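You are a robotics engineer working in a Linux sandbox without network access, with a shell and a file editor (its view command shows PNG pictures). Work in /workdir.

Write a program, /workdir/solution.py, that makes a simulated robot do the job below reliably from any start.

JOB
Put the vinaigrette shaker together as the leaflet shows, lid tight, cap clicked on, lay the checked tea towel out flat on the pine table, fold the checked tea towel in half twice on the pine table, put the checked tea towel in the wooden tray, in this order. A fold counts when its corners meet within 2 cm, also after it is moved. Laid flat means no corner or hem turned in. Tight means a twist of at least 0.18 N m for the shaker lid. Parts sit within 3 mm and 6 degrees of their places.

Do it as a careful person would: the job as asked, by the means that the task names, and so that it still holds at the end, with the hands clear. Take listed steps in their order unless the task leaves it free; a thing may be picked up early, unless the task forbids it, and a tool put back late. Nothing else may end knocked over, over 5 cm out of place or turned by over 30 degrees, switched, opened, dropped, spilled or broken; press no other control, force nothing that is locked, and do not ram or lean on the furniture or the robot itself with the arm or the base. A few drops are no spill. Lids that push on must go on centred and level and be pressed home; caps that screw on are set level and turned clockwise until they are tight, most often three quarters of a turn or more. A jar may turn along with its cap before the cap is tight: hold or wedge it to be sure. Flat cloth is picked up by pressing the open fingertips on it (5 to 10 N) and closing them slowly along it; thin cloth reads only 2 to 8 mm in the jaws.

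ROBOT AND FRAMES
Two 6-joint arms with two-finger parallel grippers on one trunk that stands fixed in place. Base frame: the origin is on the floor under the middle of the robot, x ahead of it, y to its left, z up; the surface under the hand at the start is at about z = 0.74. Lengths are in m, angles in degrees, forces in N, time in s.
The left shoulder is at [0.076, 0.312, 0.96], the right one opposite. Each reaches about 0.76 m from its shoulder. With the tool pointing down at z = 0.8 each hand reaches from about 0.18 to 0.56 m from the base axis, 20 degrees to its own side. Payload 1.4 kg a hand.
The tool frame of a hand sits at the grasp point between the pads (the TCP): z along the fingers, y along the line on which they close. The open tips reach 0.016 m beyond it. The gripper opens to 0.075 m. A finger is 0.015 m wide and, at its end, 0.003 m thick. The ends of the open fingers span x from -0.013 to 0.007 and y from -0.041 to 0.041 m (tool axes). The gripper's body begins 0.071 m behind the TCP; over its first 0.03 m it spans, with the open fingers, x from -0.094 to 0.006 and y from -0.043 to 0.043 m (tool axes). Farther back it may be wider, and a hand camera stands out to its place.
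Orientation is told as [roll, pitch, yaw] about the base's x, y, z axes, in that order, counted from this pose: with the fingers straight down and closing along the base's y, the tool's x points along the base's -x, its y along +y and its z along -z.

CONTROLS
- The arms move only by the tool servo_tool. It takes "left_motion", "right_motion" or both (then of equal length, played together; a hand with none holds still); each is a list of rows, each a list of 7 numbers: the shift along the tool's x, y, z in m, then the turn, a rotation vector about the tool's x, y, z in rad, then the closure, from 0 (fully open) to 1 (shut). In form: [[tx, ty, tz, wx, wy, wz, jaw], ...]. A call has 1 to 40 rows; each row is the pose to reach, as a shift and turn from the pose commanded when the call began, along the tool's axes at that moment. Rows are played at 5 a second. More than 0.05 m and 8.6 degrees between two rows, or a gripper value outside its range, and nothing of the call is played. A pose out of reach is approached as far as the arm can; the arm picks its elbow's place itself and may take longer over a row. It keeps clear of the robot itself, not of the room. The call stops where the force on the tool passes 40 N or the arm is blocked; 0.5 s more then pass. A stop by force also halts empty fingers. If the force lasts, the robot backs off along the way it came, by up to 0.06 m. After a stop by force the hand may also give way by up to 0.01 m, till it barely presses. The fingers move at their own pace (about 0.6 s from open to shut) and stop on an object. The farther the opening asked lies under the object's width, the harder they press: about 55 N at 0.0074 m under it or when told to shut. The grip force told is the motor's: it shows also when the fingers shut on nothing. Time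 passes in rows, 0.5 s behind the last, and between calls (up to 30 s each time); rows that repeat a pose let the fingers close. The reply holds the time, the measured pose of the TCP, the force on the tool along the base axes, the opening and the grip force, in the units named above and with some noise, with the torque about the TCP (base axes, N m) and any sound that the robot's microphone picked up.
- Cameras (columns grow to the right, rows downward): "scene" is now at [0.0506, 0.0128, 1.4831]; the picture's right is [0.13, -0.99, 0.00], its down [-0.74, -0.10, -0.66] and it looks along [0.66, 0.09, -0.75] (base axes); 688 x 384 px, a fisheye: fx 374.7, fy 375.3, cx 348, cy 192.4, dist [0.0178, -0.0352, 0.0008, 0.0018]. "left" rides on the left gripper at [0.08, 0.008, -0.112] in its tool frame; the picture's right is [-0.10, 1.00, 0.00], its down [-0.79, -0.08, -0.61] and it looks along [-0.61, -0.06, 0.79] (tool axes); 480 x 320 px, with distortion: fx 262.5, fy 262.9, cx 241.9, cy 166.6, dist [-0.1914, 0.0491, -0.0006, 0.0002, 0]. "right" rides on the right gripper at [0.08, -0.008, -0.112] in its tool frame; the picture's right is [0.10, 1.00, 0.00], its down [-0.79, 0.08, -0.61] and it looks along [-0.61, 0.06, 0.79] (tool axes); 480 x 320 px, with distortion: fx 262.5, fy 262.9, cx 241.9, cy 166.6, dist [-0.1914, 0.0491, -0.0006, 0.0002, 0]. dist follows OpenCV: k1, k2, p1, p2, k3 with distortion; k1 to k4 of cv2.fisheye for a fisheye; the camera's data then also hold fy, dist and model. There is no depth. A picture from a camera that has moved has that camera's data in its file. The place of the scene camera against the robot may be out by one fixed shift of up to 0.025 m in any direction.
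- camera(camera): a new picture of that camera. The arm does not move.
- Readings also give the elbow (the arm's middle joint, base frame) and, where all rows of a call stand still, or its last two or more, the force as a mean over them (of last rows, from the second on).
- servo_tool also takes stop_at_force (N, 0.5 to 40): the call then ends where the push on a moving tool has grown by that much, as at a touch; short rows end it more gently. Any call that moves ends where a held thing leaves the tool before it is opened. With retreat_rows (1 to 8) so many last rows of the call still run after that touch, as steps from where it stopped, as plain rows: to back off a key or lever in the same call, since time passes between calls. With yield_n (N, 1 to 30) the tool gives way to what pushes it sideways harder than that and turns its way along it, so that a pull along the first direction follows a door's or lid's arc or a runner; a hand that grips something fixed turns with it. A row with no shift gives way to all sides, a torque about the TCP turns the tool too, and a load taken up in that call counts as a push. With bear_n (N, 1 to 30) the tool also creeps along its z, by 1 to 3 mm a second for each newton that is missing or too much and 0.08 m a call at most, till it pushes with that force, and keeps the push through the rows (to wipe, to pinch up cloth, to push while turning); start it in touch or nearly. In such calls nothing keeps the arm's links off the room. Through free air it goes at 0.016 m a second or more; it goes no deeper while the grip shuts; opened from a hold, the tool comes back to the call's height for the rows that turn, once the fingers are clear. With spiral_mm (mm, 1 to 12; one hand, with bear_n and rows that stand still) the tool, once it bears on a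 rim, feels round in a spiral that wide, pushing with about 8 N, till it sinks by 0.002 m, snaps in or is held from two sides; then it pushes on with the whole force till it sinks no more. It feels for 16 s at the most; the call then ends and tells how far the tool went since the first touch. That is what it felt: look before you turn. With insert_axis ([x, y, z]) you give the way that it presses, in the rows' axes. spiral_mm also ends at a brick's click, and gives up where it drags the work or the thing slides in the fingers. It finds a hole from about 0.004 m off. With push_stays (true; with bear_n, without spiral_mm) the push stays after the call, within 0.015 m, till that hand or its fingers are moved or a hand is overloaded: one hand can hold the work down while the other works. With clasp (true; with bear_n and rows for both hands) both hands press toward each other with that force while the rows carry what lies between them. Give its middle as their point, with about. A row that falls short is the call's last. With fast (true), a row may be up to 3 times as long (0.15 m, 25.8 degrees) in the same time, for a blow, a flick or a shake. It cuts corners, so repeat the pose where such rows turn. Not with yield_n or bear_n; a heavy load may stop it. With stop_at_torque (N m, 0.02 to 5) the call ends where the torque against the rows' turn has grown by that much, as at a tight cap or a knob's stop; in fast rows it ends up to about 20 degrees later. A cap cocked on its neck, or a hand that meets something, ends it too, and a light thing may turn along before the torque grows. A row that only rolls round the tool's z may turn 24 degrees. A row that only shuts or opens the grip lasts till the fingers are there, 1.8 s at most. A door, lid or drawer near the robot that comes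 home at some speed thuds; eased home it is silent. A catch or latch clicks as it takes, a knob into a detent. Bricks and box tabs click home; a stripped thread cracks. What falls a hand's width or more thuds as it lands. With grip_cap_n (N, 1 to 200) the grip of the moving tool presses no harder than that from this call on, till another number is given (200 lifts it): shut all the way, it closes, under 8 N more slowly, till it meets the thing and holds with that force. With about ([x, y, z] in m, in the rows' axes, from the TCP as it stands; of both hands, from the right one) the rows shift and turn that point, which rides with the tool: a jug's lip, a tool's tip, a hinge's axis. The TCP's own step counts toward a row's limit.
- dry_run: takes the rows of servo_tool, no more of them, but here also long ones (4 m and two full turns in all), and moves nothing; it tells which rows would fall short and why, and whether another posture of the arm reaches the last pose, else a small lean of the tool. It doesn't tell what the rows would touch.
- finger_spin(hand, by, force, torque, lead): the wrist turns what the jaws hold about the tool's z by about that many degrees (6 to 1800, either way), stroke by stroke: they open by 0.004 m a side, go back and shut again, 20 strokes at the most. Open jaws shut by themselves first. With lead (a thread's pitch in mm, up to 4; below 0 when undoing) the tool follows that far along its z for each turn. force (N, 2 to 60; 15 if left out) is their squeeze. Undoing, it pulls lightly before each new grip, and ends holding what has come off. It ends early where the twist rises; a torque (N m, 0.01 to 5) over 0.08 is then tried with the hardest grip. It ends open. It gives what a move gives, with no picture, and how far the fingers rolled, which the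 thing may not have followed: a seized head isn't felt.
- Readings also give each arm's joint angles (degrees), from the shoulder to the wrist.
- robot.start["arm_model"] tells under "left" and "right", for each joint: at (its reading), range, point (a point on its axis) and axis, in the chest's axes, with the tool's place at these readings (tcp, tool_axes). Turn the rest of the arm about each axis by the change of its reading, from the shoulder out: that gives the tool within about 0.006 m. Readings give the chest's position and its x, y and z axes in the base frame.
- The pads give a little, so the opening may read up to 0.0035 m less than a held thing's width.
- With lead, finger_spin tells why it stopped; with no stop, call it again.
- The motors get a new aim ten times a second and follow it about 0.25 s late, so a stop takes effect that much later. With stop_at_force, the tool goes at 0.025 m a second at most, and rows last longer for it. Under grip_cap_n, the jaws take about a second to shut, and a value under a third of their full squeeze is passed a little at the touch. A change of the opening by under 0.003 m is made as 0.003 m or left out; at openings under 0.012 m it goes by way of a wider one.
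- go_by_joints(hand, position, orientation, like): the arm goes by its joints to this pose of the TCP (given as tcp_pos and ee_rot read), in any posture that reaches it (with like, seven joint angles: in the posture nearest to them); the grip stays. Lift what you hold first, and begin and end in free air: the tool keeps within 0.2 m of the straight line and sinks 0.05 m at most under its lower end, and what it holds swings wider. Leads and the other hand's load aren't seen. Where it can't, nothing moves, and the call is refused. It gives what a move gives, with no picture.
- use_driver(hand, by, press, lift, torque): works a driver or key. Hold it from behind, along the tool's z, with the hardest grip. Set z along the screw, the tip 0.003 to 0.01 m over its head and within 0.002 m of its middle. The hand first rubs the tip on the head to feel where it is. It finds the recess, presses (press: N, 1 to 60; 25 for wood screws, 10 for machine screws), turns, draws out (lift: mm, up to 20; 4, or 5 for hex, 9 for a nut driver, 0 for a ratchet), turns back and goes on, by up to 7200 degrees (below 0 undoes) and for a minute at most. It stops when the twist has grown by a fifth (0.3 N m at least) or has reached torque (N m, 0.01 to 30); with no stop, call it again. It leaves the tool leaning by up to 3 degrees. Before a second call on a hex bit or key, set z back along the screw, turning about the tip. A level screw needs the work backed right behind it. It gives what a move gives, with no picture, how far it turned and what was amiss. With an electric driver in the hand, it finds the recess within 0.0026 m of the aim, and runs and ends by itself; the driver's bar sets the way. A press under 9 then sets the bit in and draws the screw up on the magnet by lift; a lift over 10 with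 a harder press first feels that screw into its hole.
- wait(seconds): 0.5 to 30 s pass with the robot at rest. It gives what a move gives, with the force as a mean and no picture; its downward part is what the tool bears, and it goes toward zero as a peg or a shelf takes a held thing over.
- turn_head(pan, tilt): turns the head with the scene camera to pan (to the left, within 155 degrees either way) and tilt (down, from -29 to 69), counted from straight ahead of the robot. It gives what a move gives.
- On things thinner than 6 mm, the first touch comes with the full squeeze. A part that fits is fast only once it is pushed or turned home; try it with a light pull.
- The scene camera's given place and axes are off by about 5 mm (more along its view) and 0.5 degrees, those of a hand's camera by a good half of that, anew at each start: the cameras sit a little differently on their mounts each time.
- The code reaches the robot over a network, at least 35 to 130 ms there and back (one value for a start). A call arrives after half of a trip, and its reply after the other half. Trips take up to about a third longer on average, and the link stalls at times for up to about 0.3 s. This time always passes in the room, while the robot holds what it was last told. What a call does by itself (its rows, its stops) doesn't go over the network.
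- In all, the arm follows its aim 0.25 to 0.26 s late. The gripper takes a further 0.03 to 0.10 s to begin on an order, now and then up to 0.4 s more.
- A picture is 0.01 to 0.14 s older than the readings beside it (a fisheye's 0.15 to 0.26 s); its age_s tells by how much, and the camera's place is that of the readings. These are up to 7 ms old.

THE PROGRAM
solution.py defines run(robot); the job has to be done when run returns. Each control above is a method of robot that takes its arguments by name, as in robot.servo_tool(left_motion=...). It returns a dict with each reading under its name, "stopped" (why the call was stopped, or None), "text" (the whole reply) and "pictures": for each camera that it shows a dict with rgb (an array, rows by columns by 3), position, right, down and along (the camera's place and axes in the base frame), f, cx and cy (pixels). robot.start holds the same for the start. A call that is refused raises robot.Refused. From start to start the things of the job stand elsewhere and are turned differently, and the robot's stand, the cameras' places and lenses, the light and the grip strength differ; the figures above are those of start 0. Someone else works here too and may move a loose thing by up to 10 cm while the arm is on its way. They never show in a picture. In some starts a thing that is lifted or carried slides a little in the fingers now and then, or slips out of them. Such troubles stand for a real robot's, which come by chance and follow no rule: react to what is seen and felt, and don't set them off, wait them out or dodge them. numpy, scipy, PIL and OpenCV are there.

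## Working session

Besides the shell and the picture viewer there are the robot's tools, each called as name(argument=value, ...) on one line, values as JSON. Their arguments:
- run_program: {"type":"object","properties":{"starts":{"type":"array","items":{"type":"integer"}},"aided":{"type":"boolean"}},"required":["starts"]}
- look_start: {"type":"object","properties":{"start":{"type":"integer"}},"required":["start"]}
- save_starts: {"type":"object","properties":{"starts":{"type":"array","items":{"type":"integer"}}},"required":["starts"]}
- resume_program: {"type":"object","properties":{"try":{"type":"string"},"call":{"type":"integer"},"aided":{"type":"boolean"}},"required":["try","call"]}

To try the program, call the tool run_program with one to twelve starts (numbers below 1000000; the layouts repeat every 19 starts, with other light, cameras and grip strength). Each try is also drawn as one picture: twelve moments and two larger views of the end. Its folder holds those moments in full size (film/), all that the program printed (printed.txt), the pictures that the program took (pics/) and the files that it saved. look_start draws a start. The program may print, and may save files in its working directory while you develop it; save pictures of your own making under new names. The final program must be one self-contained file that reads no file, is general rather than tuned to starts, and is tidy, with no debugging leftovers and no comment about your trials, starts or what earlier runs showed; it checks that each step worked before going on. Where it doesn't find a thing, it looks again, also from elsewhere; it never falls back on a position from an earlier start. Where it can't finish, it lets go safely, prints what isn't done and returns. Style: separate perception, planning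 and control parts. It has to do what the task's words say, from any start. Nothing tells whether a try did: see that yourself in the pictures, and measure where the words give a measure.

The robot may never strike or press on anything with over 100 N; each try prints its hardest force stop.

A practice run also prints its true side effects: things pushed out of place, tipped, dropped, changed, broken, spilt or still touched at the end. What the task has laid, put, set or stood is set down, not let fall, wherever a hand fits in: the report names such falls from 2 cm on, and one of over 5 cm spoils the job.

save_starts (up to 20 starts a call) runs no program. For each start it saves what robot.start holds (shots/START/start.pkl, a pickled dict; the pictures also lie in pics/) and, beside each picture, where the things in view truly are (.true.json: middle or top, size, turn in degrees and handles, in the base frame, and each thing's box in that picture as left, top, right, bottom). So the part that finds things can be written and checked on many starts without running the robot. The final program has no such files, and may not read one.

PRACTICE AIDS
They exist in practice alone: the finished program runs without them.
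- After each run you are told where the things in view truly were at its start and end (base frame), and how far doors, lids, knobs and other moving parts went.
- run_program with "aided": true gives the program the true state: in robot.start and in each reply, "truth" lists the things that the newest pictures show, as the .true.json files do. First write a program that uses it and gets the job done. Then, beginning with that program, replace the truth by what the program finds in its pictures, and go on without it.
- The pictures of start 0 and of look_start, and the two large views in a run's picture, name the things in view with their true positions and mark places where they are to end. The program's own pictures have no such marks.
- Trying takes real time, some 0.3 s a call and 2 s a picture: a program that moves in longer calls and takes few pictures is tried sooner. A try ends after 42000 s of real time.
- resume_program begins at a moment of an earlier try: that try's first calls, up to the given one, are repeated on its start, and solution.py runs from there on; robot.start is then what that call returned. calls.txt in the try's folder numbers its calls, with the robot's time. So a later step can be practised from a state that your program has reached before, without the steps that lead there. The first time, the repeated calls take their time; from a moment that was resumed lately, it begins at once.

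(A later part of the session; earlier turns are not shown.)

View /workdir/view/a.png

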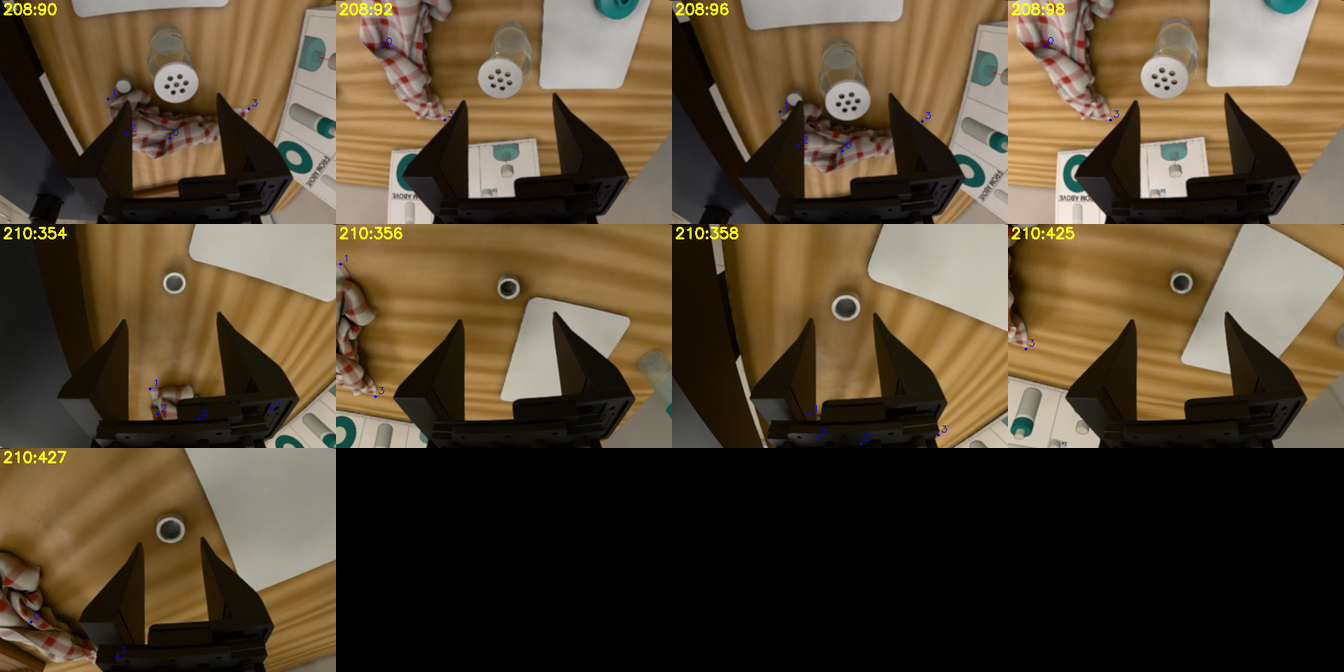

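```bash
cd /workdir/dev; grep -E "inspected|located|TROUBLE|target|held " ../runs/137_start208/trace.txt | head -20 | cut -c1-170; sed -n '/def take_off/,/def start_lid/p' src/52_shaker.py; cat > b2.py <<'E'
from env import *
def setup(r):
    L=load_log(r); layout=unplain(pickle.loads(L['states']['insert_strainer'][1]))[2][0]; return L,layout
L,layout=setup('137_start208')
for ns in ((90,92),(96,98)):
    vs=[v for v in L['views'] if v.call in ns]; shots=[Cues(v,layout) for v in vs]; t=vs[0].truth['strainer insert']; m=np.array(t['middle'])
    for d in ((0,0,0),(3,0,0),(-3,0,0),(0,3,0),(0,-3,0),(0,6,0),(0,-6,0),(6,0,0),(-6,0,0)):
        seat=part_at(STRAINER,m+vec(d)/1000); out=[]
        for re in ((9,6,4,3,2),(16,12,9,7,6,4,3,2)):
            p,s=fit_part(seat,shots,vec(6,6,5,10,10),re); out+=[round(s,2),mm(p.middle-m),round(p.tilt)]
        print(ns,d,terse(*out))
L,layout=setup('137_start210')
for ns in ((354,356),(423,425),(495,497)):
    vs=[v for v in L['views'] if v.call in ns]; shots=[Cues(v,layout) for v in vs]; m=np.array(vs[0].truth['spout cap']['middle'])
    for ax in (UP,rotation(vec(179,0,0))@UP):
        p,s=fit_resting(part_at(CAP,m,ax),shots,layout.board)
        print(ns,round(s,2),mm(p.middle-m),round(p.tilt),[[round(float(np.median(sample(sh.images['light'],sh.view.project(p.middle+ring_points([(r,0.0085)]))))),2) for r in (0.005,0.011)] for sh in shots])
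E
python3 b2.py
```

```text
[37] located bottle 0.5665 [0.419 0.077 0.807] 0.0006154 err [0.4 1.8 0.1] t0/0
[47] held 0.7149 [-1.27  -0.566 45.592] 0.8965 err [-0.1  0.7 -1.1] t1/0
[63] located bottle 0.6761 [0.376 0.016 0.8  ] 0.0008489 err [0.1 2.1 0.2] t0/0
[67] located strainer 0.863 [0.47  0.219 0.754] 1.783e-05 err [-0.4  1.8 -0.1] t0/0
[79] held 0.8314 [ 1.518 -0.071 17.26 ] 0.9838 err [ 2.1  1.2 -0.3] t1/2
[79] target 0.6202 [ 0.094 -2.409  0.   ] err [ 0.2 -0.3  0.1] t0/0
[92] inspected strainer 0.2489 [-4.237 -0.585 -1.463] 5.588 err [-9.2 12.5 -9.3] t6/0
[92] TROUBLE 196 the strainer is not on the shaker ['press_home', 'inspect']
[98] located bottle 0.4366 [0.376 0.016 0.8  ] 0.0007172 err [0.3 1.9 0.1] t0/0
[126] located strainer 0.2156 [ 0.516 -0.162  0.75 ] 172.4 err [ 134.7 -165.  -117. ] t172/0
[126] TROUBLE 278 the strainer is not to be found ['bring', 'upright', 'locate']
[133] located bottle 0.4566 [0.377 0.015 0.8  ] 0.0007716 err [0.7 1.5 0.2] t0/0
[148] located strainer 0.1443 [ 0.419 -0.203  0.751] 171.2 err [  38.3 -206.  -116.4] t171/0
[167] located strainer 0.2229 [ 0.515 -0.162  0.75 ] 171.7 err [ 134.1 -165.2 -116.7] t172/0
[167] TROUBLE 391 the strainer is not to be found ['bring', 'upright', 'locate']
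[174] located bottle 0.444 [0.377 0.015 0.8  ] 0.0006365 err [0.7 1.5 0.2] t0/0
[202] located strainer 0.2148 [ 0.515 -0.162  0.75 ] 172.3 err [ 134.  -165.2 -116.9] t172/0
[202] TROUBLE 486 the strainer is not to be found ['bring', 'upright', 'locate']
    def take_off(self, part):
        """Lifts off a part that sits askew, so that the step can be begun again."""
        self.pick(part.kind, plan_grasp(self.arm, part, self.room(part.kind, BOTTLE, SHAKER)))
        raise Trouble(f"the {part.kind.name} does not go home")

    def press_home(self, seat, forces, gap):
        for force in (*forces, None):
            part, aside, above = self.inspect(seat)
            if aside < 0.004 and above < (0.0018 if force else 0.0035) and part.tilt < 5:
                return part
            if force is None or aside > 0.01:
                self.take_off(part)
            self.press(part, force, gap)

    def insert_strainer(self):
        bottle = self.base(BOTTLE, 0.02)
        seat = standing(STRAINER, bottle.at(STRAINER_SEAT))
        self.lower(self.bring(seat, bottle), 5, above=0.017)
        self.let_go(STRAINER)
        self.join(bottle, self.press_home(seat, (14, 20, 25), 0.026), OPEN_SHAKER)

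    def stroke(self, angle):
        """Turns the held lid clockwise, pressed so that the bottle does not turn along."""
        rig, arm = self.rig, self.arm
        self.push(18)
        z0 = arm.pose.p[2]  #DBG
        rig.follow({arm: screwing(arm, self.in_hand(arm.target).middle, angle) or [arm.target]}, push={arm: -UP * 18})
        trace("stroke", (arm.pose.p[2] - z0) * 1000, arm.q[5], arm.force, arm.torque)  #DBG

    def run_down(self):
        self.stroke(2 * STROKE)
        self.let_go(self.held.kind)

    def start_lid(self):Traceback (most recent call last):
  File "/workdir/dev/b2.py", line 6, in <module>
    vs=[v for v in L['views'] if v.call in ns]; shots=[Cues(v,layout) for v in vs]; t=vs[0].truth['strainer insert']; m=np.array(t['middle'])
                                                                                                                                 ~^^^^^^^^^^
KeyError: 'middle'
```

```bash
cd /workdir/dev; grep -n "def verdict" -A8 dbg.py | head -12; cat > b2.py <<'E'
from env import *
import time
def setup(r):
    L=load_log(r); layout=unplain(pickle.loads(L['states']['insert_strainer'][1]))[2][0]; return L,layout
L,layout=setup('137_start208')
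for ns in ((90,92),(96,98)):
    vs=[v for v in L['views'] if v.call in ns]; shots=[Cues(v,layout) for v in vs]; m=vec(.381,.003,.867)
    for d in [vec(0,0,0)]+[heading(w)*.012+UP*.008 for w in range(0,360,60)]:
        seat=part_at(STRAINER,vec(.376,.016,.859)+d); t=time.time()
        p,s=fit_part(seat,shots,vec(6,6,5,10,10)); print(ns,mm(d),round(s,2),mm(p.middle-m),round(p.tilt),round(time.time()-t,1))
L,layout=setup('137_start210')
for l in open('../runs/137_start210/trace.txt'):
  if 'located cap' in l:
    n=int(l.split()[0][1:-1]); m=vec([float(x) for x in l.split('[')[2].split(']')[0].split()]); print(l.strip())
    vs=[v for v in L['views'] if v.call<=n and not v.fisheye][-2:]; shots=[Cues(v,layout) for v in vs]
    for ax in (UP,rotation(vec(179,0,0))@UP):
        p,s=fit_resting(part_at(CAP,m,ax),shots,layout.board)
        print('  ',round(s,2),mm(p.middle-m),round(p.tilt),[[round(float(np.median(sample(sh.images['light'],sh.view.project(p.middle+ring_points([(r,0.0085)]))))),2) for r in (0.005,0.0115)] for sh in shots])
E
python3 b2.py
```

```text
69:def verdict(part):
70-    t = TRUTH.get(TNAMES[part.kind.name])
71-    return '' if not t else f"err {(((part.at(0.122) if part.kind is SHAKER else part.at(0.119) if part.kind is OPEN_SHAKER else part.middle) - t['centre']) * 1000).round(1)} t{part.tilt:.0f}/{t['tilt']}"
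72-def truths(*names):
73-    return ' '.join(f"{n}{TRUTH[TNAMES[n]]['centre']}t{TRUTH[TNAMES[n]]['tilt']}y{TRUTH[TNAMES[n]]['yaw']:.0f}" for n in names or list(TNAMES)[2:] if TNAMES[n] in TRUTH)
74-KINDS = {k.name: k for k in (BOTTLE, STRAINER, LID, CAP, SHAKER, OPEN_SHAKER)}
75-def towel_truth(corner=None):
76-    t = TRUTH.get('checked tea towel')
77-    if not t: return ''
(90, 92) [0, 0, 0] 0.26 [-9, 12, -9] 4 0.1
(90, 92) [12, 0, 8] 0.54 [3, 6, 1] 2 0.1
(90, 92) [6, 10, 8] 0.27 [-2, 17, -5] 11 0.1
(90, 92) [-6, 10, 8] 0.2 [-8, 28, 1] 3 0.1
(90, 92) [-12, 0, 8] 0.26 [-12, 11, -3] 10 0.1
(90, 92) [-6, -10, 8] 0.9 [1, 2, -1] 1 0.1
(90, 92) [6, -10, 8] 0.9 [1, 2, -1] 1 0.1
(96, 98) [0, 0, 0] 0.22 [-7, 13, -12] 4 0.1
(96, 98) [12, 0, 8] 0.23 [12, 13, -2] 6 0.1
(96, 98) [6, 10, 8] 0.24 [-2, 17, -3] 10 0.1
(96, 98) [-6, 10, 8] 0.2 [-8, 26, -1] 4 0.1
(96, 98) [-12, 0, 8] 0.24 [-12, 12, -3] 9 0.1
(96, 98) [-6, -10, 8] 0.89 [0, 1, -1] 1 0.1
(96, 98) [6, -10, 8] 0.89 [0, 1, -1] 1 0.1
[322] located cap 0.9929 [0.21  0.14  0.748] 7.092e-06 err [-1.5  0.4  0.5] t0/0
   0.99 [0, 0, 0] 0 [[3.51, 3.44], [3.51, 3.42]]
   0.53 [-1, 0, 2] 172 [[3.51, 3.39], [3.51, 3.37]]
[356] located cap 0.7992 [0.26  0.166 0.749] 2.293e-05 err [-2.4  0.1 -0.4] t0/180
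   0.8 [0, 0, 0] 0 [[1.54, 3.92], [0.71, 3.24]]
   0.67 [1, -2, 3] 163 [[1.45, 2.89], [0.78, 2.44]]
[425] located cap 0.8219 [0.363 0.14  0.749] 2.17e-05 err [-2.4 -0.4 -0.3] t0/179
   0.82 [0, 0, 0] 0 [[1.53, 3.71], [0.7, 3.0]]
   0.67 [1, -2, 3] 164 [[1.46, 2.87], [0.76, 2.38]]
[497] located cap 0.8154 [0.373 0.137 0.749] 2.759e-05 err [-3.2  0.2 -0.3] t0/180
   0.82 [0, 0, 0] 0 [[1.46, 3.65], [0.59, 2.85]]
   0.67 [1, -2, 3] 162 [[1.36, 2.68], [0.7, 2.01]]
```

```bash
cd /workdir/dev; cat > /tmp/e.py <<'E'
from ed import *
sub('24_parts.py','''    return max([first] + [fit_resting(guess, shots, board) for guess in guesses], key=merit)
''','''    part, support = max([first] + [fit_resting(guess, shots, board) for guess in guesses], key=merit)
    if kind is CAP and not 30 < part.tilt < 150 and all(gapes(shot, part) for shot in shots):
        part = part_at(kind, part.middle, rotation(heading(0) * 179) @ UP)
    return part, support


def fit_seated(seat, shots):
    """Fits a part that should be at its seat, and may have stayed on the rim beside it."""
    shifts = [np.zeros(3)] + [heading(way) * 0.012 + UP * 0.008 for way in range(0, 360, 60)]
    fits = [fit_part(Part(seat.kind, seat.pose.shifted(shift)), shots, vec(6, 6, 5, 10, 10)) for shift in shifts]
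    return fits[0] if fits[0][1] > seat.kind.doubt else max(fits, key=lambda fit: fit[1])
''')
sub('24_parts.py','''def fit_any_way(part''','''def gapes(shot, part):
    """Whether the upper end of a part is much darker in its middle than at its rim, and so is the open one."""
    rings = (part.middle + ring_points([(share * part.kind.radius, part.kind.height / 2)]) for share in (0.35, 0.85))
    middle, rim = (np.median(sample(shot.images["light"], shot.view.project(ring))) for ring in rings)
    return middle < 0.65 * rim


def fit_any_way(part''')
sub('52_shaker.py','fit_part(seat, self.shots_of(seat), vec(6, 6, 5, 10, 10))','fit_seated(seat, self.shots_of(seat))')
E
PYTHONPATH=. python3 /tmp/e.py; cat >> b2.py <<'E'
    p,s=fit_any_way(part_at(CAP,m),shots,layout.board); print('ANY',p.tilt,s)
S=unplain(pickle.loads(L['states']['insert_strainer'][1])); mv=plan_raising(S[0][0],p,Room(layout,[])); print(mv and (mv.goal.tilt,mv.goal.middle))
E
python3 b2.py | grep -A1 ANY | grep -v located; cat g6.py; cat fake.py | head -60; sed -n 108,125p dbg.py; grep -n "def set_layers" -A5 dbg.py
```

```text
ANY 7.091976543484069e-06 0.9928439218334937
--
ANY 179.0000000000001 0.7994384118973228
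--
ANY 179.0000000000001 0.8219544319281719
--
ANY 179.0000000000001 0.815320354137901
(90.50003808007733, array([0.36 , 0.14 , 0.754]))
from fake import *
def setup(run,cp,cls):
    rig=FakeRig(run,cp); layout,parts=rig.extra[:2]; job=cls(rig,layout,parts.values()); sol_dev.PARTS[0]=parts; job.phase=vec(0.01,0.01)
    rig.view=[v for v in rig.L['views'] if v.fisheye and v.call<=rig.L['states'][cp][0]][-1]; sol_dev.TRUTH.update(rig.view.truth); rig.room=job.room; return rig,job
g=vars(sol_dev); exec(open('y0.py').read(),g); exec(open(sys.argv[1]).read(),g)
if __name__=='__main__':
    rig,j=setup('136_start190','FirstFold430',Spreader); set_layers()
    for side in (1,-1): print(j.lay_again(j.survey(),side),rig.rows); park(rig)
    rig,j=setup('136_start204','laid612',FirstFold); Sheet.imbalance=lambda *a:0
    try: j.fold(j.measure(0))
    except Untidy as e: print(e,rig.rows)
    print([l for l in LOG['lines'] if 'exp1' in l or 'shake' in l])
    rig,j=setup('136_start190','SecondFold470',SecondFold); g['find_mouth']=lambda v,guess,y:guess
    try: j.fold(j.measure(0))
    except Untidy as e: print(e,rig.rows)
    rig,j=setup('136_start190','Stower538',Stower); s=j.measure(0)
    try: j.check_corners(s,'x',np.array([s.corner(-1,-1).tip]))
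    except Untidy as e: print(e)
    for r in ('136_start190','136_start192','136_start204','136_start203'):
        rig=FakeRig(r,'fit_cap'); lay=rig.extra[0]; room=Room(lay,[],False); t=lay.tray
        for p,y in ((t.at(-0.12,0.09),t.yaw-45),(vec(0.32,lane(lay)[0]+0.17,TABLE),45)):
            P=plan_look(rig.right,p,y,room); print(r,p,P.p,round(yaw_of(P)),lean_of(P).round(),P.to_base(rig.right.mount.p)-p)
"""A kinematic stand-in that replays one scene picture, to catch plain errors in motion code."""
from env import *
class FakeRig(Rig):
    def __init__(s,run,cp='cal'):
        s.L=load_log(run); st=unplain(pickle.loads(s.L['states'][cp][1])); s.arms,s.scene_error,s.extra=st; s.left,s.right=s.arms; s.sounds=[]; s.time=0; s.rows=0; sol_dev.RIG[0]=s; s.views=[]; s.room=None; s.worst=1
    def _servo(s,arms,motions,options):
        s.rows+=len(next(iter(motions.values())))
        for a in arms: a.q=a.goal.copy(); a.opening=max(a.gap,0.004); a.force=-a.load*1.2
        return False
    def play(s,tracks,**o):
        if s.room:
            for a,steps in tracks.items():
                for st in steps:
                    P=a.chain.true_pose(st.q,a.errors); c=s.room.distance(P.to_base(gripper_points(st.gap)))
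                    if c<0.005: print('  close',a.name,P.p,round(c,3)); break
        return Rig.play(s,tracks,**o)
    def look(s,arm=None): return s.view
def body_gap(arm,q): return body_gaps(arm.chain.balls(q)).min()
def guard_play(s,tracks,**o):
    n=len(next(iter(tracks.values()))); g=[arm_gap(s.arms,{a:a.chain.true_pose(tracks[a][k].q,a.errors) for a in tracks}) for k in range(n)]; b=[body_gap(a,st.q) for a in tracks for st in tracks[a]]
    if min(g)<0.028 or min(b)<0.003: print('  guard',round(min(g),3),np.argmin(g),n,round(min(b),3),[tracks[a][-1] and a.chain.forward(tracks[a][-1].q).p for a in tracks])
    return _play(s,tracks,**o)
_play=FakeRig.play; FakeRig.play=guard_play
RNG=np.random.default_rng(1)
def pick(*a): return a[RNG.integers(len(a))]
def terse(*a): return str(a).replace(',','').replace("'",'')[1:-1]
LAYERS=[0,1,2,3]
def set_layers():
    c=C(); o=np.argsort(c[:,0]); near=o[:2][np.argsort(c[o[:2],1])]; far=o[2:][np.argsort(c[o[2:],1])]; LAYERS[:]=far[0],far[1],near[1],near[0]; keep('layers',list(LAYERS))
def fold_truth(way,half=False):
    c=C()[LAYERS]; c=np.c_[c@np.array([heading(way),heading(way+90)]).T,c[:,2]-TABLE]
    if not c[:,:2].any(): return ''
    if half: return terse('near',mm((c[3]-c[2])[:2]),'far',mm((c[0]-c[1])[:2]),'z',mm(c[:,2]))
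    return terse(mm((c[1:]-c[0])[:,:2]),'z',mm(c[:,2]),'max',mm(norm(c[:,None]-c).max()))
112:def set_layers():
113-    c=C(); o=np.argsort(c[:,0]); near=o[:2][np.argsort(c[o[:2],1])]; far=o[2:][np.argsort(c[o[2:],1])]; LAYERS[:]=far[0],far[1],near[1],near[0]; keep('layers',list(LAYERS))
114-def fold_truth(way,half=False):
115-    c=C()[LAYERS]; c=np.c_[c@np.array([heading(way),heading(way+90)]).T,c[:,2]-TABLE]
116-    if not c[:,:2].any(): return ''
117-    if half: return terse('near',mm((c[3]-c[2])[:2]),'far',mm((c[0]-c[1])[:2]),'z',mm(c[:,2]))
```

```bash
cd /workdir/dev; ls; cat fake.py; echo ------; cat z3.py; echo -----; cat g6.py
```

```text
a.py
a1.py
a2.py
a3.py
a4.py
a5.py
a6.py
a7.py
a8.py
a9.py
b.py
b1.py
b2.py
b3.py
b4.py
base0.py
base1.py
base2.py
build.py
c1.py
c2.py
c3.py
c4.py
c5.py
c6.py
c7.py
cam.py
ch.py
ch2.py
corners.pkl
d1.py
d2.py
d3.py
d4.py
d5.py
d6.py
d7.py
d8.py
d9.py
data.py
dbg.py
dry.pkl
dry.py
e.py
e1.py
e2.py
e3.py
e4.py
e5.py
e6.py
e7.py
e8.py
ed.py
env.py
err.pkl
err_005_start17.pkl
err_005_start3.pkl
f1.py
f2.py
f3.py
fake.py
fk.py
fk2.py
g1.py
g2.py
g3.py
g4.py
g5.py
g6.py
h1.py
h2.py
kin.py
layouts.pkl
lint.py
m1.py
mc.py
mk.sh
mont.py
o1.py
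o2.py
o3.py
ortho.py
overviews.pkl
p.py
p0.py
p1.py
p10.py
p11.py
p12.py
p2.py
p3.py
p4.py
p5.py
p6.py
p7.py
p8.py
p9.py
pairs.pkl
q.py
q1.py
q2.py
q3.py
q4.py
q5.py
q6.py
r1.py
r2.py
replay.py
s1.py
s2.py
src
src_bak_038
src_bak_064
src_bak_074
src_bak_101
src_bak_101b
src_bak_103
src_bak_104
src_bak_107
src_bak_108
src_bak_109
src_bak_128
src_bak_134
src_bak_135
src_bak_136
src_bak_137
t.sh
t1.py
t2.py
t3.py
t4.py
t5.py
t6.py
t7.py
t8.py
t9.py
tr.sh
uvs.py
v1.py
v2.py
v3.py
v4.py
v5.py
v6.py
v7.py
v8.py
v9.py
w1.py
w2.py
w3.py
w4.py
x1.py
x10.py
x11.py
x12.py
x13.py
x14.py
x15.py
x2.py
x3.py
x4.py
x5.py
x6.py
x7.py
x8.py
x9.py
xd.py
xf.py
xg.py
xh.py
xi.py
xj.py
xk.py
xl.py
xm.py
xn.py
xo.py
xp.py
xs.py
xt.py
xu.py
xv.py
y0.py
y1.py
y2.py
y3.py
y4.py
y5.py
y6.py
y7.py
y8.py
y9.py
z.py
z1.py
z2.py
z3.py
zz.sh
"""A kinematic stand-in that replays one scene picture, to catch plain errors in motion code."""
from env import *
class FakeRig(Rig):
    def __init__(s,run,cp='cal'):
        s.L=load_log(run); st=unplain(pickle.loads(s.L['states'][cp][1])); s.arms,s.scene_error,s.extra=st; s.left,s.right=s.arms; s.sounds=[]; s.time=0; s.rows=0; sol_dev.RIG[0]=s; s.views=[]; s.room=None; s.worst=1
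    def _servo(s,arms,motions,options):
        s.rows+=len(next(iter(motions.values())))
        for a in arms: a.q=a.goal.copy(); a.opening=max(a.gap,0.004); a.force=-a.load*1.2
        return False
    def play(s,tracks,**o):
        if s.room:
            for a,steps in tracks.items():
                for st in steps:
                    P=a.chain.true_pose(st.q,a.errors); c=s.room.distance(P.to_base(gripper_points(st.gap)))
                    if c<0.005: print('  close',a.name,P.p,round(c,3)); break
        return Rig.play(s,tracks,**o)
    def look(s,arm=None): return s.view
def body_gap(arm,q): return body_gaps(arm.chain.balls(q)).min()
def guard_play(s,tracks,**o):
    n=len(next(iter(tracks.values()))); g=[arm_gap(s.arms,{a:a.chain.true_pose(tracks[a][k].q,a.errors) for a in tracks}) for k in range(n)]; b=[body_gap(a,st.q) for a in tracks for st in tracks[a]]
    if min(g)<0.028 or min(b)<0.003: print('  guard',round(min(g),3),np.argmin(g),n,round(min(b),3),[tracks[a][-1] and a.chain.forward(tracks[a][-1].q).p for a in tracks])
    return _play(s,tracks,**o)
_play=FakeRig.play; FakeRig.play=guard_play
------
real_run=run; _repeated=repeated; _print=print; FAILED=[]
def print(s,*a):
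    if str(s)[0] in '[r' or str(s).startswith(('Stopped','It may')): _print(s,*a)
def repeated(rig,step,recover,tries):
    if tries<6: return _repeated(rig,step,recover,tries)
    try:
        if not FAILED: _repeated(rig,step,recover,4)
    except Exception: FAILED.append(1); trace('SHAKER FAILED',traceback.format_exc()[-250:],level=0); withdraw(rig)
def body(robot):
    global RNG
    RNG=np.random.default_rng(int(robot.start['pictures']['scene']['rgb'].sum())); real_run(robot)
Rig.PATIENCE=1330; _call=Rig.call; OVER=[]
def call(s,name,**a):
    if s.time>1600 and not OVER: OVER.append(1); raise GaveUp('time')
    return _call(s,name,**a)
Rig.call=call
def low_hem():
    RIG[0].look(); c=C(); c=c[np.argsort(c[:,2])]; return mm(norm(c[0]-c[1])),mm(c[:2,2]-TABLE)
_st=Spreader.stretch
def shake(self,kind,span,trailing):
    arms=self.rig.arms; way,n,A={'x':(0,5,0.07),'X':(0,3,0.075),'y':(90,4,0.06)}[kind]; push=self.pull(2); ends=[]
    for s in (-1,1):
        r=plan_carry(arms,{a:[replace(station_of(a),point=station_of(a).point+heading(self.place.yaw+way)*A*s)] for a in arms}); ends.append({a:a.joints_for(r[a][-1]) for a in arms})
    sh=np.sin(2*np.pi*np.arange(1,n*(3+(n<5))+1)/n)
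    self.rig.ROW_SHIFT,self.rig.ROW_TURN=0.145,25
    try:
        with contextlib.suppress(Dropped): self.rig.play({a:[Step(a.goal+(ends[int(s>0)][a]-a.goal)*abs(s),a.gap,push[a]) for s in sh] for a in arms},hold=9,free=False,fast=True)
    finally: del self.rig.ROW_SHIFT,self.rig.ROW_TURN
    self.check_grips()
def stretch(self,station,trailing):
    span=_st(self,station,trailing)
    if trailing:
        self.abreast([(-0.01,0.4)],span,trailing,2,hold=5); out=[low_hem()]
        for kind in RNG.permutation(list('xXy')):
            if out[-1][0]>478 and len(out)>1: break
            shake(self,kind,span,trailing); out+=[str(kind),low_hem()]
        trace('shake',terse(mm(span),*out)); span=_st(self,station,trailing)
    return span
Spreader.stretch=stretch
_lay=FirstFold.lay
def lay(self,span,drop):
    low, high = lane(self.layout)
    crease, along = vec(0.42, min(low + 0.39, high - 0.06, 0.06), TABLE), heading(self.WAY)
    outward = {arm: heading(self.WAY + 90 * arm.side) for arm in self.rig.arms}
    push = {arm: way * self.PULL for arm, way in outward.items()}
    for k in range(4 if self.rig.time<1080 else 0):
        lean,drift,tilt,run=pick(0,40,70),pick(-0.02,0.02),pick(-0.008,0.008),pick(0.04,0.09)
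        stations=laying(drop,run,0.015)
        ways = {arm: [self.grips[arm].station(crease + way * span / 2 + along * ahead + UP * (height+arm.side*tilt*min(height/drop,1)) + vec(drift*np.clip((height-drop+0.09)/0.105,0,1),0,0), bearing(-way), -along * np.interp(height,(0.02,0.1),(40,lean)))
                      for ahead, height in stations] for arm, way in outward.items()}
        self.carry({arm: way[:1] for arm, way in ways.items()}, 0.025, hold=5, push=push)
        leans=[round(lean_of(a.pose)@-along) for a in ways]; self.rig.look(); h=fold_truth(self.WAY-90,True)
        self.carry({arm: way[1:] for arm, way in ways.items()}, 0.012, push=push)
        self.rig.look(); trace('exp1',lean,*mm((drift,tilt,run)),*leans,fold_truth(self.WAY-90,True),'hang',h)
        self.carry({arm: way[-3:1:-2] for arm, way in ways.items()}, 0.025, hold=0, push=push)
    _lay(self,span,drop)
FirstFold.lay=lay
-----
from fake import *
def setup(run,cp,cls):
    rig=FakeRig(run,cp); layout,parts=rig.extra[:2]; job=cls(rig,layout,parts.values()); sol_dev.PARTS[0]=parts; job.phase=vec(0.01,0.01)
    rig.view=[v for v in rig.L['views'] if v.fisheye and v.call<=rig.L['states'][cp][0]][-1]; sol_dev.TRUTH.update(rig.view.truth); rig.room=job.room; return rig,job
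g=vars(sol_dev); exec(open('y0.py').read(),g); exec(open(sys.argv[1]).read(),g)
if __name__=='__main__':
    rig,j=setup('136_start190','FirstFold430',Spreader); set_layers()
    for side in (1,-1): print(j.lay_again(j.survey(),side),rig.rows); park(rig)
    rig,j=setup('136_start204','laid612',FirstFold); Sheet.imbalance=lambda *a:0
    try: j.fold(j.measure(0))
    except Untidy as e: print(e,rig.rows)
    print([l for l in LOG['lines'] if 'exp1' in l or 'shake' in l])
    rig,j=setup('136_start190','SecondFold470',SecondFold); g['find_mouth']=lambda v,guess,y:guess
    try: j.fold(j.measure(0))
    except Untidy as e: print(e,rig.rows)
    rig,j=setup('136_start190','Stower538',Stower); s=j.measure(0)
    try: j.check_corners(s,'x',np.array([s.corner(-1,-1).tip]))
    except Untidy as e: print(e)
    for r in ('136_start190','136_start192','136_start204','136_start203'):
        rig=FakeRig(r,'fit_cap'); lay=rig.extra[0]; room=Room(lay,[],False); t=lay.tray
        for p,y in ((t.at(-0.12,0.09),t.yaw-45),(vec(0.32,lane(lay)[0]+0.17,TABLE),45)):
            P=plan_look(rig.right,p,y,room); print(r,p,P.p,round(yaw_of(P)),lean_of(P).round(),P.to_base(rig.right.mount.p)-p)
```

```bash
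cd /workdir/dev; cat src/40_control.py
```

```text
# ======================================================================================
# Control
# ======================================================================================

class Arm:
    """One arm: its calibration, its last reading, and the aim that its servo holds."""

    def __init__(self, name, start):
        self.name = name
        self.side = 1 if name == "left" else -1
        self.chain = Chain(self.side)
        self.errors = np.zeros(9)
        self.read(start)
        self.rated_mount = self.chain.forward(self.q).inverse().then(camera_pose(start["pictures"][name]))
        self.mount = self.rated_mount
        self.aim, self.goal = self.q.copy(), self.q.copy()
        self.course = np.zeros(6)
        self.trim = np.zeros((2, 6))
        self.unsure = np.ones(6, bool)
        self.gap = self.opening
        self.load = np.zeros(3)

    def read(self, reply):
        axes = Rotation.from_euler("xyz", reply[self.name + "_ee_rot"], degrees=True).as_matrix()
        self.q = (np.delete(reply[self.name + "_joint angles"], 2) - (0, 0, 0, 0, 90, 0)) * (-self.side, 1, 1, 1, self.side, -self.side)
        self.refine(Pose(vec(reply[self.name + "_tcp_pos"]), axes @ FINGERS_DOWN))
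        self.force = vec(reply.get(self.name + "_mean force", reply[self.name + "_force"]))
        self.torque = vec(reply[self.name + "_torque"])
        self.opening = reply[self.name + "_opening"]

    def refine(self, reading):
        """The reading of the tool's pose tells the joint angles more finely, unless the wrist is right over the arm's base."""
        q = self.chain.inverse(reading)
        if q is not None and abs(q - self.q).max() < 3:
            self.q = q

    @property
    def pose(self):
        return self.chain.true_pose(self.q, self.errors)

    @property
    def target(self):
        """The pose that the arm was last sent to."""
        return self.chain.true_pose(self.goal, self.errors)

    def joints_for(self, pose):
        return self.chain.reading_for(pose, self.errors)

    def margin(self, pose):
        return self.chain.margin(self.joints_for(pose))

    def outward(self, point):
        """The bearing of a point from this arm's base."""
        return bearing(point - self.chain.base)

    def lead(self, q, course):
        """What the aim has to be ahead by for joints that move the way of `course`."""
        trim = np.where(course > 0, self.trim[0], self.trim[1])
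        return course * self.chain.play(q) + abs(course) * trim

    def learn(self, run_in):
        """After a move through free air, takes in how far the joints really trailed."""
        moved = (run_in * self.course > 0.5) & (abs(self.course) > 0.99)
        miss = np.where(moved, self.aim - self.q - self.lead(self.q, self.course), 0)
        astray = self.unsure | (abs(miss) > 1)
        self.aim = self.aim - np.where(astray, miss, 0)
        for row, way in enumerate((self.course > 0, self.course < 0)):
            self.trim[row] = np.clip(self.trim[row] + np.where(way & ~astray, 0.7 * miss, 0), -1, 1)
        self.unsure &= ~moved

    def check_aim(self):
        """Long moves magnify small errors. Where the joints trail by more than friction explains, the aim is set right."""
        aim = self.q + self.lead(self.q, self.course) + self.chain.deflection(self.q, self.load)
        if abs(self.aim - aim).max() > 3 and norm(self.force + self.load) < 5:
            trace("aim", self.name, (self.aim - aim).round(1))  #DBG
            self.aim = aim
            self.unsure[:] = True

    def lose_aim(self):
        """The robot has set a new aim by itself: it is guessed from the force on the tool."""
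        self.aim = self.q + self.chain.deflection(self.q, -self.force * (norm(self.force) > 4))
        self.goal = self.q.copy()
        self.course, self.load = np.zeros(6), np.zeros(3)
        self.unsure[:] = True


@dataclass
class Step:
    """One row for one arm: joint angles, the opening, and the force that the tool pushes with."""
    q: np.ndarray
    gap: float
    push: np.ndarray


class Rig:
    """Moves the arms to true poses and takes pictures with true camera poses."""

    ROW_SHIFT, ROW_TURN = 0.048, 8.3
    PATIENCE = 1700

    def __init__(self, robot):
        self.robot = robot
        self.left, self.right = self.arms = Arm("left", robot.start), Arm("right", robot.start)
        self.scene_error = np.zeros(6)
        self.sounds, self.time = [], 0.0
        RIG[0] = self  #DBG

    def other(self, arm):
        return self.left if arm is self.right else self.right

    def call(self, name, **arguments):
        try:
            reply = getattr(self.robot, name)(**arguments)
        except self.robot.Refused as refusal:
            raise Trouble(f"a call was refused: {refusal}") from refusal
        self.time = reply["time"]
        for arm in self.arms:
            arm.read(reply)
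        self.sounds += [line for line in reply["text"].splitlines() if line.startswith("heard")]
        return reply

    def has_time(self, seconds=0):
        return self.time + seconds < self.PATIENCE

    def look(self, arm=None):
        """A picture by this arm's camera, or by the scene camera."""
        name = arm.name if arm else "scene"
        picture = self.robot.camera(camera=name)["pictures"][name]
        if arm is None:
            return View(picture, corrected(camera_pose(picture), self.scene_error))
        arm.refine(camera_pose(picture).then(arm.rated_mount.inverse()))
        return View(picture, arm.pose.then(arm.mount), arm.q, arm.pose)

    def play(self, tracks, hold=2, free=True, **options):
        """Plays tracks of equal length, {arm: [Step]}. Tells whether a stop asked for in `options` came."""
        rows = {arm: self._rows(arm, steps + steps[-1:] * hold) for arm, steps in tracks.items()}
        rows = self._refined(rows, 3 if "fast" in options else 1)
        count = len(next(iter(rows.values()))) - 1
        for first in range(0, count, 40):
            batch = {arm: track[first:first + 41] for arm, track in rows.items()}
            motions = {arm.name + "_motion": self._relative(arm, track) for arm, track in batch.items()}
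            reply = self.call("servo_tool", **motions, **options)
            for arm, track in batch.items():
                arm.aim, arm.course, step = track[-1]
                arm.goal, arm.gap, arm.load = step.q, step.gap, step.push
            if self._ended_early(reply, batch, options):
                return True
            for arm, track in batch.items():
                if free:
                    arm.check_aim()
                if "bear_n" in options:
                    arm.lose_aim()
                elif free and hold and first + 40 >= count and not arm.load.any() and norm(arm.force) < 4:
                    arm.learn(arm.goal - track[max(len(track) - hold - 5, 0)][2].q)
        return False

    @staticmethod
    def _ended_early(reply, arms, options=()):
        """Whether a stop that was asked for came. Any other early end is a trouble."""
        stopped = reply["stopped"]
        if stopped or "out of reach" in reply["text"]:
            for arm in arms:
                arm.lose_aim()
        if max(map(float, re.findall(r"short by ([\d.]+) m", reply["text"])), default=0) > 0.012:
            raise Trouble("the arm fell short of its way")
        if stopped and "left the tool" in stopped:
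            raise Dropped(stopped)
        if stopped and not {"stop_at_force", "stop_at_torque"} & set(options):
            raise Trouble(f"the arm was stopped: {stopped}")
        return bool(stopped)

    @staticmethod
    def _rows(arm, steps):
        """The aims that make the soft, sticky joints pass through the steps."""
        rows, course, last = [(arm.aim, arm.course, Step(arm.goal, arm.gap, arm.load))], arm.course, arm.goal
        for step in steps:
            course = np.clip(course + (step.q - last) / 0.06, -1, 1)
            last = step.q
            aim = step.q + arm.lead(step.q, course) + arm.chain.deflection(step.q, step.push)
            rows.append((np.clip(aim, Chain.LOW + 0.5, Chain.HIGH - 0.5), course, step))
        return rows

    def _refined(self, rows, stride):
        """Splits rows that are longer than `stride` times the servo's plain row."""
        parts = 1
        for arm, track in rows.items():
            poses = [arm.chain.forward(row[0]) for row in track]
            sizes = [max(norm(b.p - a.p) / self.ROW_SHIFT, norm(rotvec_of(a.R.T @ b.R)) / self.ROW_TURN)
                     for a, b in zip(poses, poses[1:])]
            parts = np.maximum(parts, np.ceil(np.divide(sizes, stride))).astype(int)
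        return {arm: track[:1] + [(a[0] + (b[0] - a[0]) * k / n, b[1], b[2])
                                  for a, b, n in zip(track, track[1:], parts) for k in range(1, n + 1)]
                for arm, track in rows.items()}

    def _relative(self, arm, track):
        origin = arm.chain.forward(track[0][0]).inverse()
        rows = []
        for aim, _, step in track[1:]:
            pose = origin.then(arm.chain.forward(aim))
            closure = min(max(1 - step.gap / WIDEST, 0), 1)
            rows.append(vec(pose.p, np.radians(rotvec_of(pose.R)), closure).tolist())
        return rows

    def follow(self, routes, pace=0.03, gap=None, push=None, least=1, **options):
        """Takes the arms together along {arm: [Pose]}, by their joints from pose to pose."""
        knots = {}
        for arm, poses in routes.items():
            usable = {0: arm.goal, **{k: q for k, q in enumerate(map(arm.joints_for, poses), 1) if arm.chain.margin(q) >= 0}}
            if len(poses) not in usable:
                raise Trouble(f"a pose is out of the {arm.name} arm's reach")
            knots[arm] = np.array([np.interp(range(len(poses) + 1), list(usable), column) for column in zip(*usable.values())]).T
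        lengths = np.max([[self._length(arm, a, b, pace) for a, b in zip(q, q[1:])]
                          for arm, q in knots.items()], axis=0)
        marks = np.r_[0, np.cumsum(lengths + 1e-6)]
        count = max(least, math.ceil(marks[-1]) + (marks[-1] > 2))
        shares = np.arange(1, count + 1) / count
        places = marks[-1] * (shares - 0.06 * np.sin(2 * np.pi * shares))
        tracks = {}
        for arm, q in knots.items():
            joints = np.array([np.interp(places, marks, column) for column in q.T]).T
            end_gap = arm.gap if gap is None else gap
            end_push = np.zeros(3) if push is None else push[arm]
            tracks[arm] = [Step(row, arm.gap + (end_gap - arm.gap) * share, arm.load + (end_push - arm.load) * share)
                           for row, share in zip(joints, shares)]
        return self.play(tracks, **options)

    @staticmethod
    def _length(arm, a, b, pace):
        """The number of rows that the way between two postures takes."""
        poses = [arm.chain.forward(a + (b - a) * share) for share in (0, 0.5, 1)]
        return sum(max(norm(v.p - u.p) / pace, norm(rotvec_of(u.R.T @ v.R)) / 5.8) for u, v in zip(poses, poses[1:]))

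    def straight(self, goals, **options):
        """Takes the tools together in straight lines to {arm: Pose}."""
        count = max(math.ceil(max(norm(pose.p - arm.target.p) / 0.02, norm(rotvec_of(arm.target.R.T @ pose.R)) / 8))
                    for arm, pose in goals.items()) or 1
        return self.follow({arm: [arm.target.toward(pose, k / count) for k in range(1, count + 1)]
                            for arm, pose in goals.items()}, **options)

    def settle(self, goals, within=0.001, tries=6, way=-UP):
        """Works off what friction has left between the tools and {arm: Pose}, across `way`.

        Tiny moves stick and slip, so the joints back off and ease in again, from the side that
        suits a further move along `way`.
        """
        for attempt in range(tries + 1):
            tracks = {}
            for arm, pose in goals.items():
                wanted, error = arm.joints_for(pose), pose.p - arm.pose.p
                if norm(error - 0.7 * way * (error @ way)) > within * (1 + attempt / 8) or abs(wanted - arm.q).max() > 1:
                    run_in = wanted - arm.joints_for(pose.shifted(-0.008 * way))
                    run_in = np.where(run_in < -0.1, -1, 1) * np.clip(abs(run_in), 0.8, 2)
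                    tracks[arm] = [Step(wanted - run_in * share, arm.gap, np.zeros(3))
                                   for share in (1.0, 1.1, 1.1, 1.1, 1.03, 0.55, 0.22, 0.07, 0)]
            trace("settle", [round(1000 * norm((pose.p - arm.pose.p)[:2]), 1) for arm, pose in goals.items()], level=2)  #DBG
            if not tracks or attempt == tries:
                break
            self.play(tracks)

    def nudge(self, goals):
        """Moves the aims of pressing tools a little, by just as much as takes their targets to {arm: Pose}."""
        motions = {}
        for arm, pose in goals.items():
            change = arm.joints_for(pose) - arm.goal
            track = [(arm.aim + change * share, arm.course, Step(arm.goal, arm.gap, arm.load)) for share in (0, 1, 1, 1, 1)]
            arm.aim, arm.goal = arm.aim + change, arm.goal + change
            motions[arm.name + "_motion"] = self._relative(arm, track)
        self._ended_early(self.call("servo_tool", **motions), goals)

    def grip(self, arms, gap, rows=1, hold=2, **options):
        """Sets the opening while the arms keep their aims."""
        motions = {}
        for arm in arms:
            gaps = np.linspace(arm.gap, gap, rows + 1)[1:].tolist() + [gap] * hold
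            motions[arm.name + "_motion"] = [[0.0] * 6 + [min(max(1 - g / WIDEST, 0), 1)] for g in gaps]
            arm.gap = gap
        self._ended_early(self.call("servo_tool", **motions, **options), arms)

    def relax(self, *arms):
        """Stops pushing, where the tools are."""
        self.follow({arm: [arm.pose] for arm in arms}, least=3, free=False)

    def travel(self, arm, pose, height=OVERHEAD, **options):
        """Goes up, over everything at this height, and down to a pose; short ways stay as low as their ends."""
        if norm((pose.p - arm.target.p)[:2]) < 0.02:
            height = max(pose.p[2], arm.target.p[2])
        if arm.target.p[2] < height - 0.02:
            top = overhead(arm, arm.target, height)
            self.straight({arm: top}, hold=0)
        self.follow({arm: [overhead(arm, pose, height), pose]}, **options)
```

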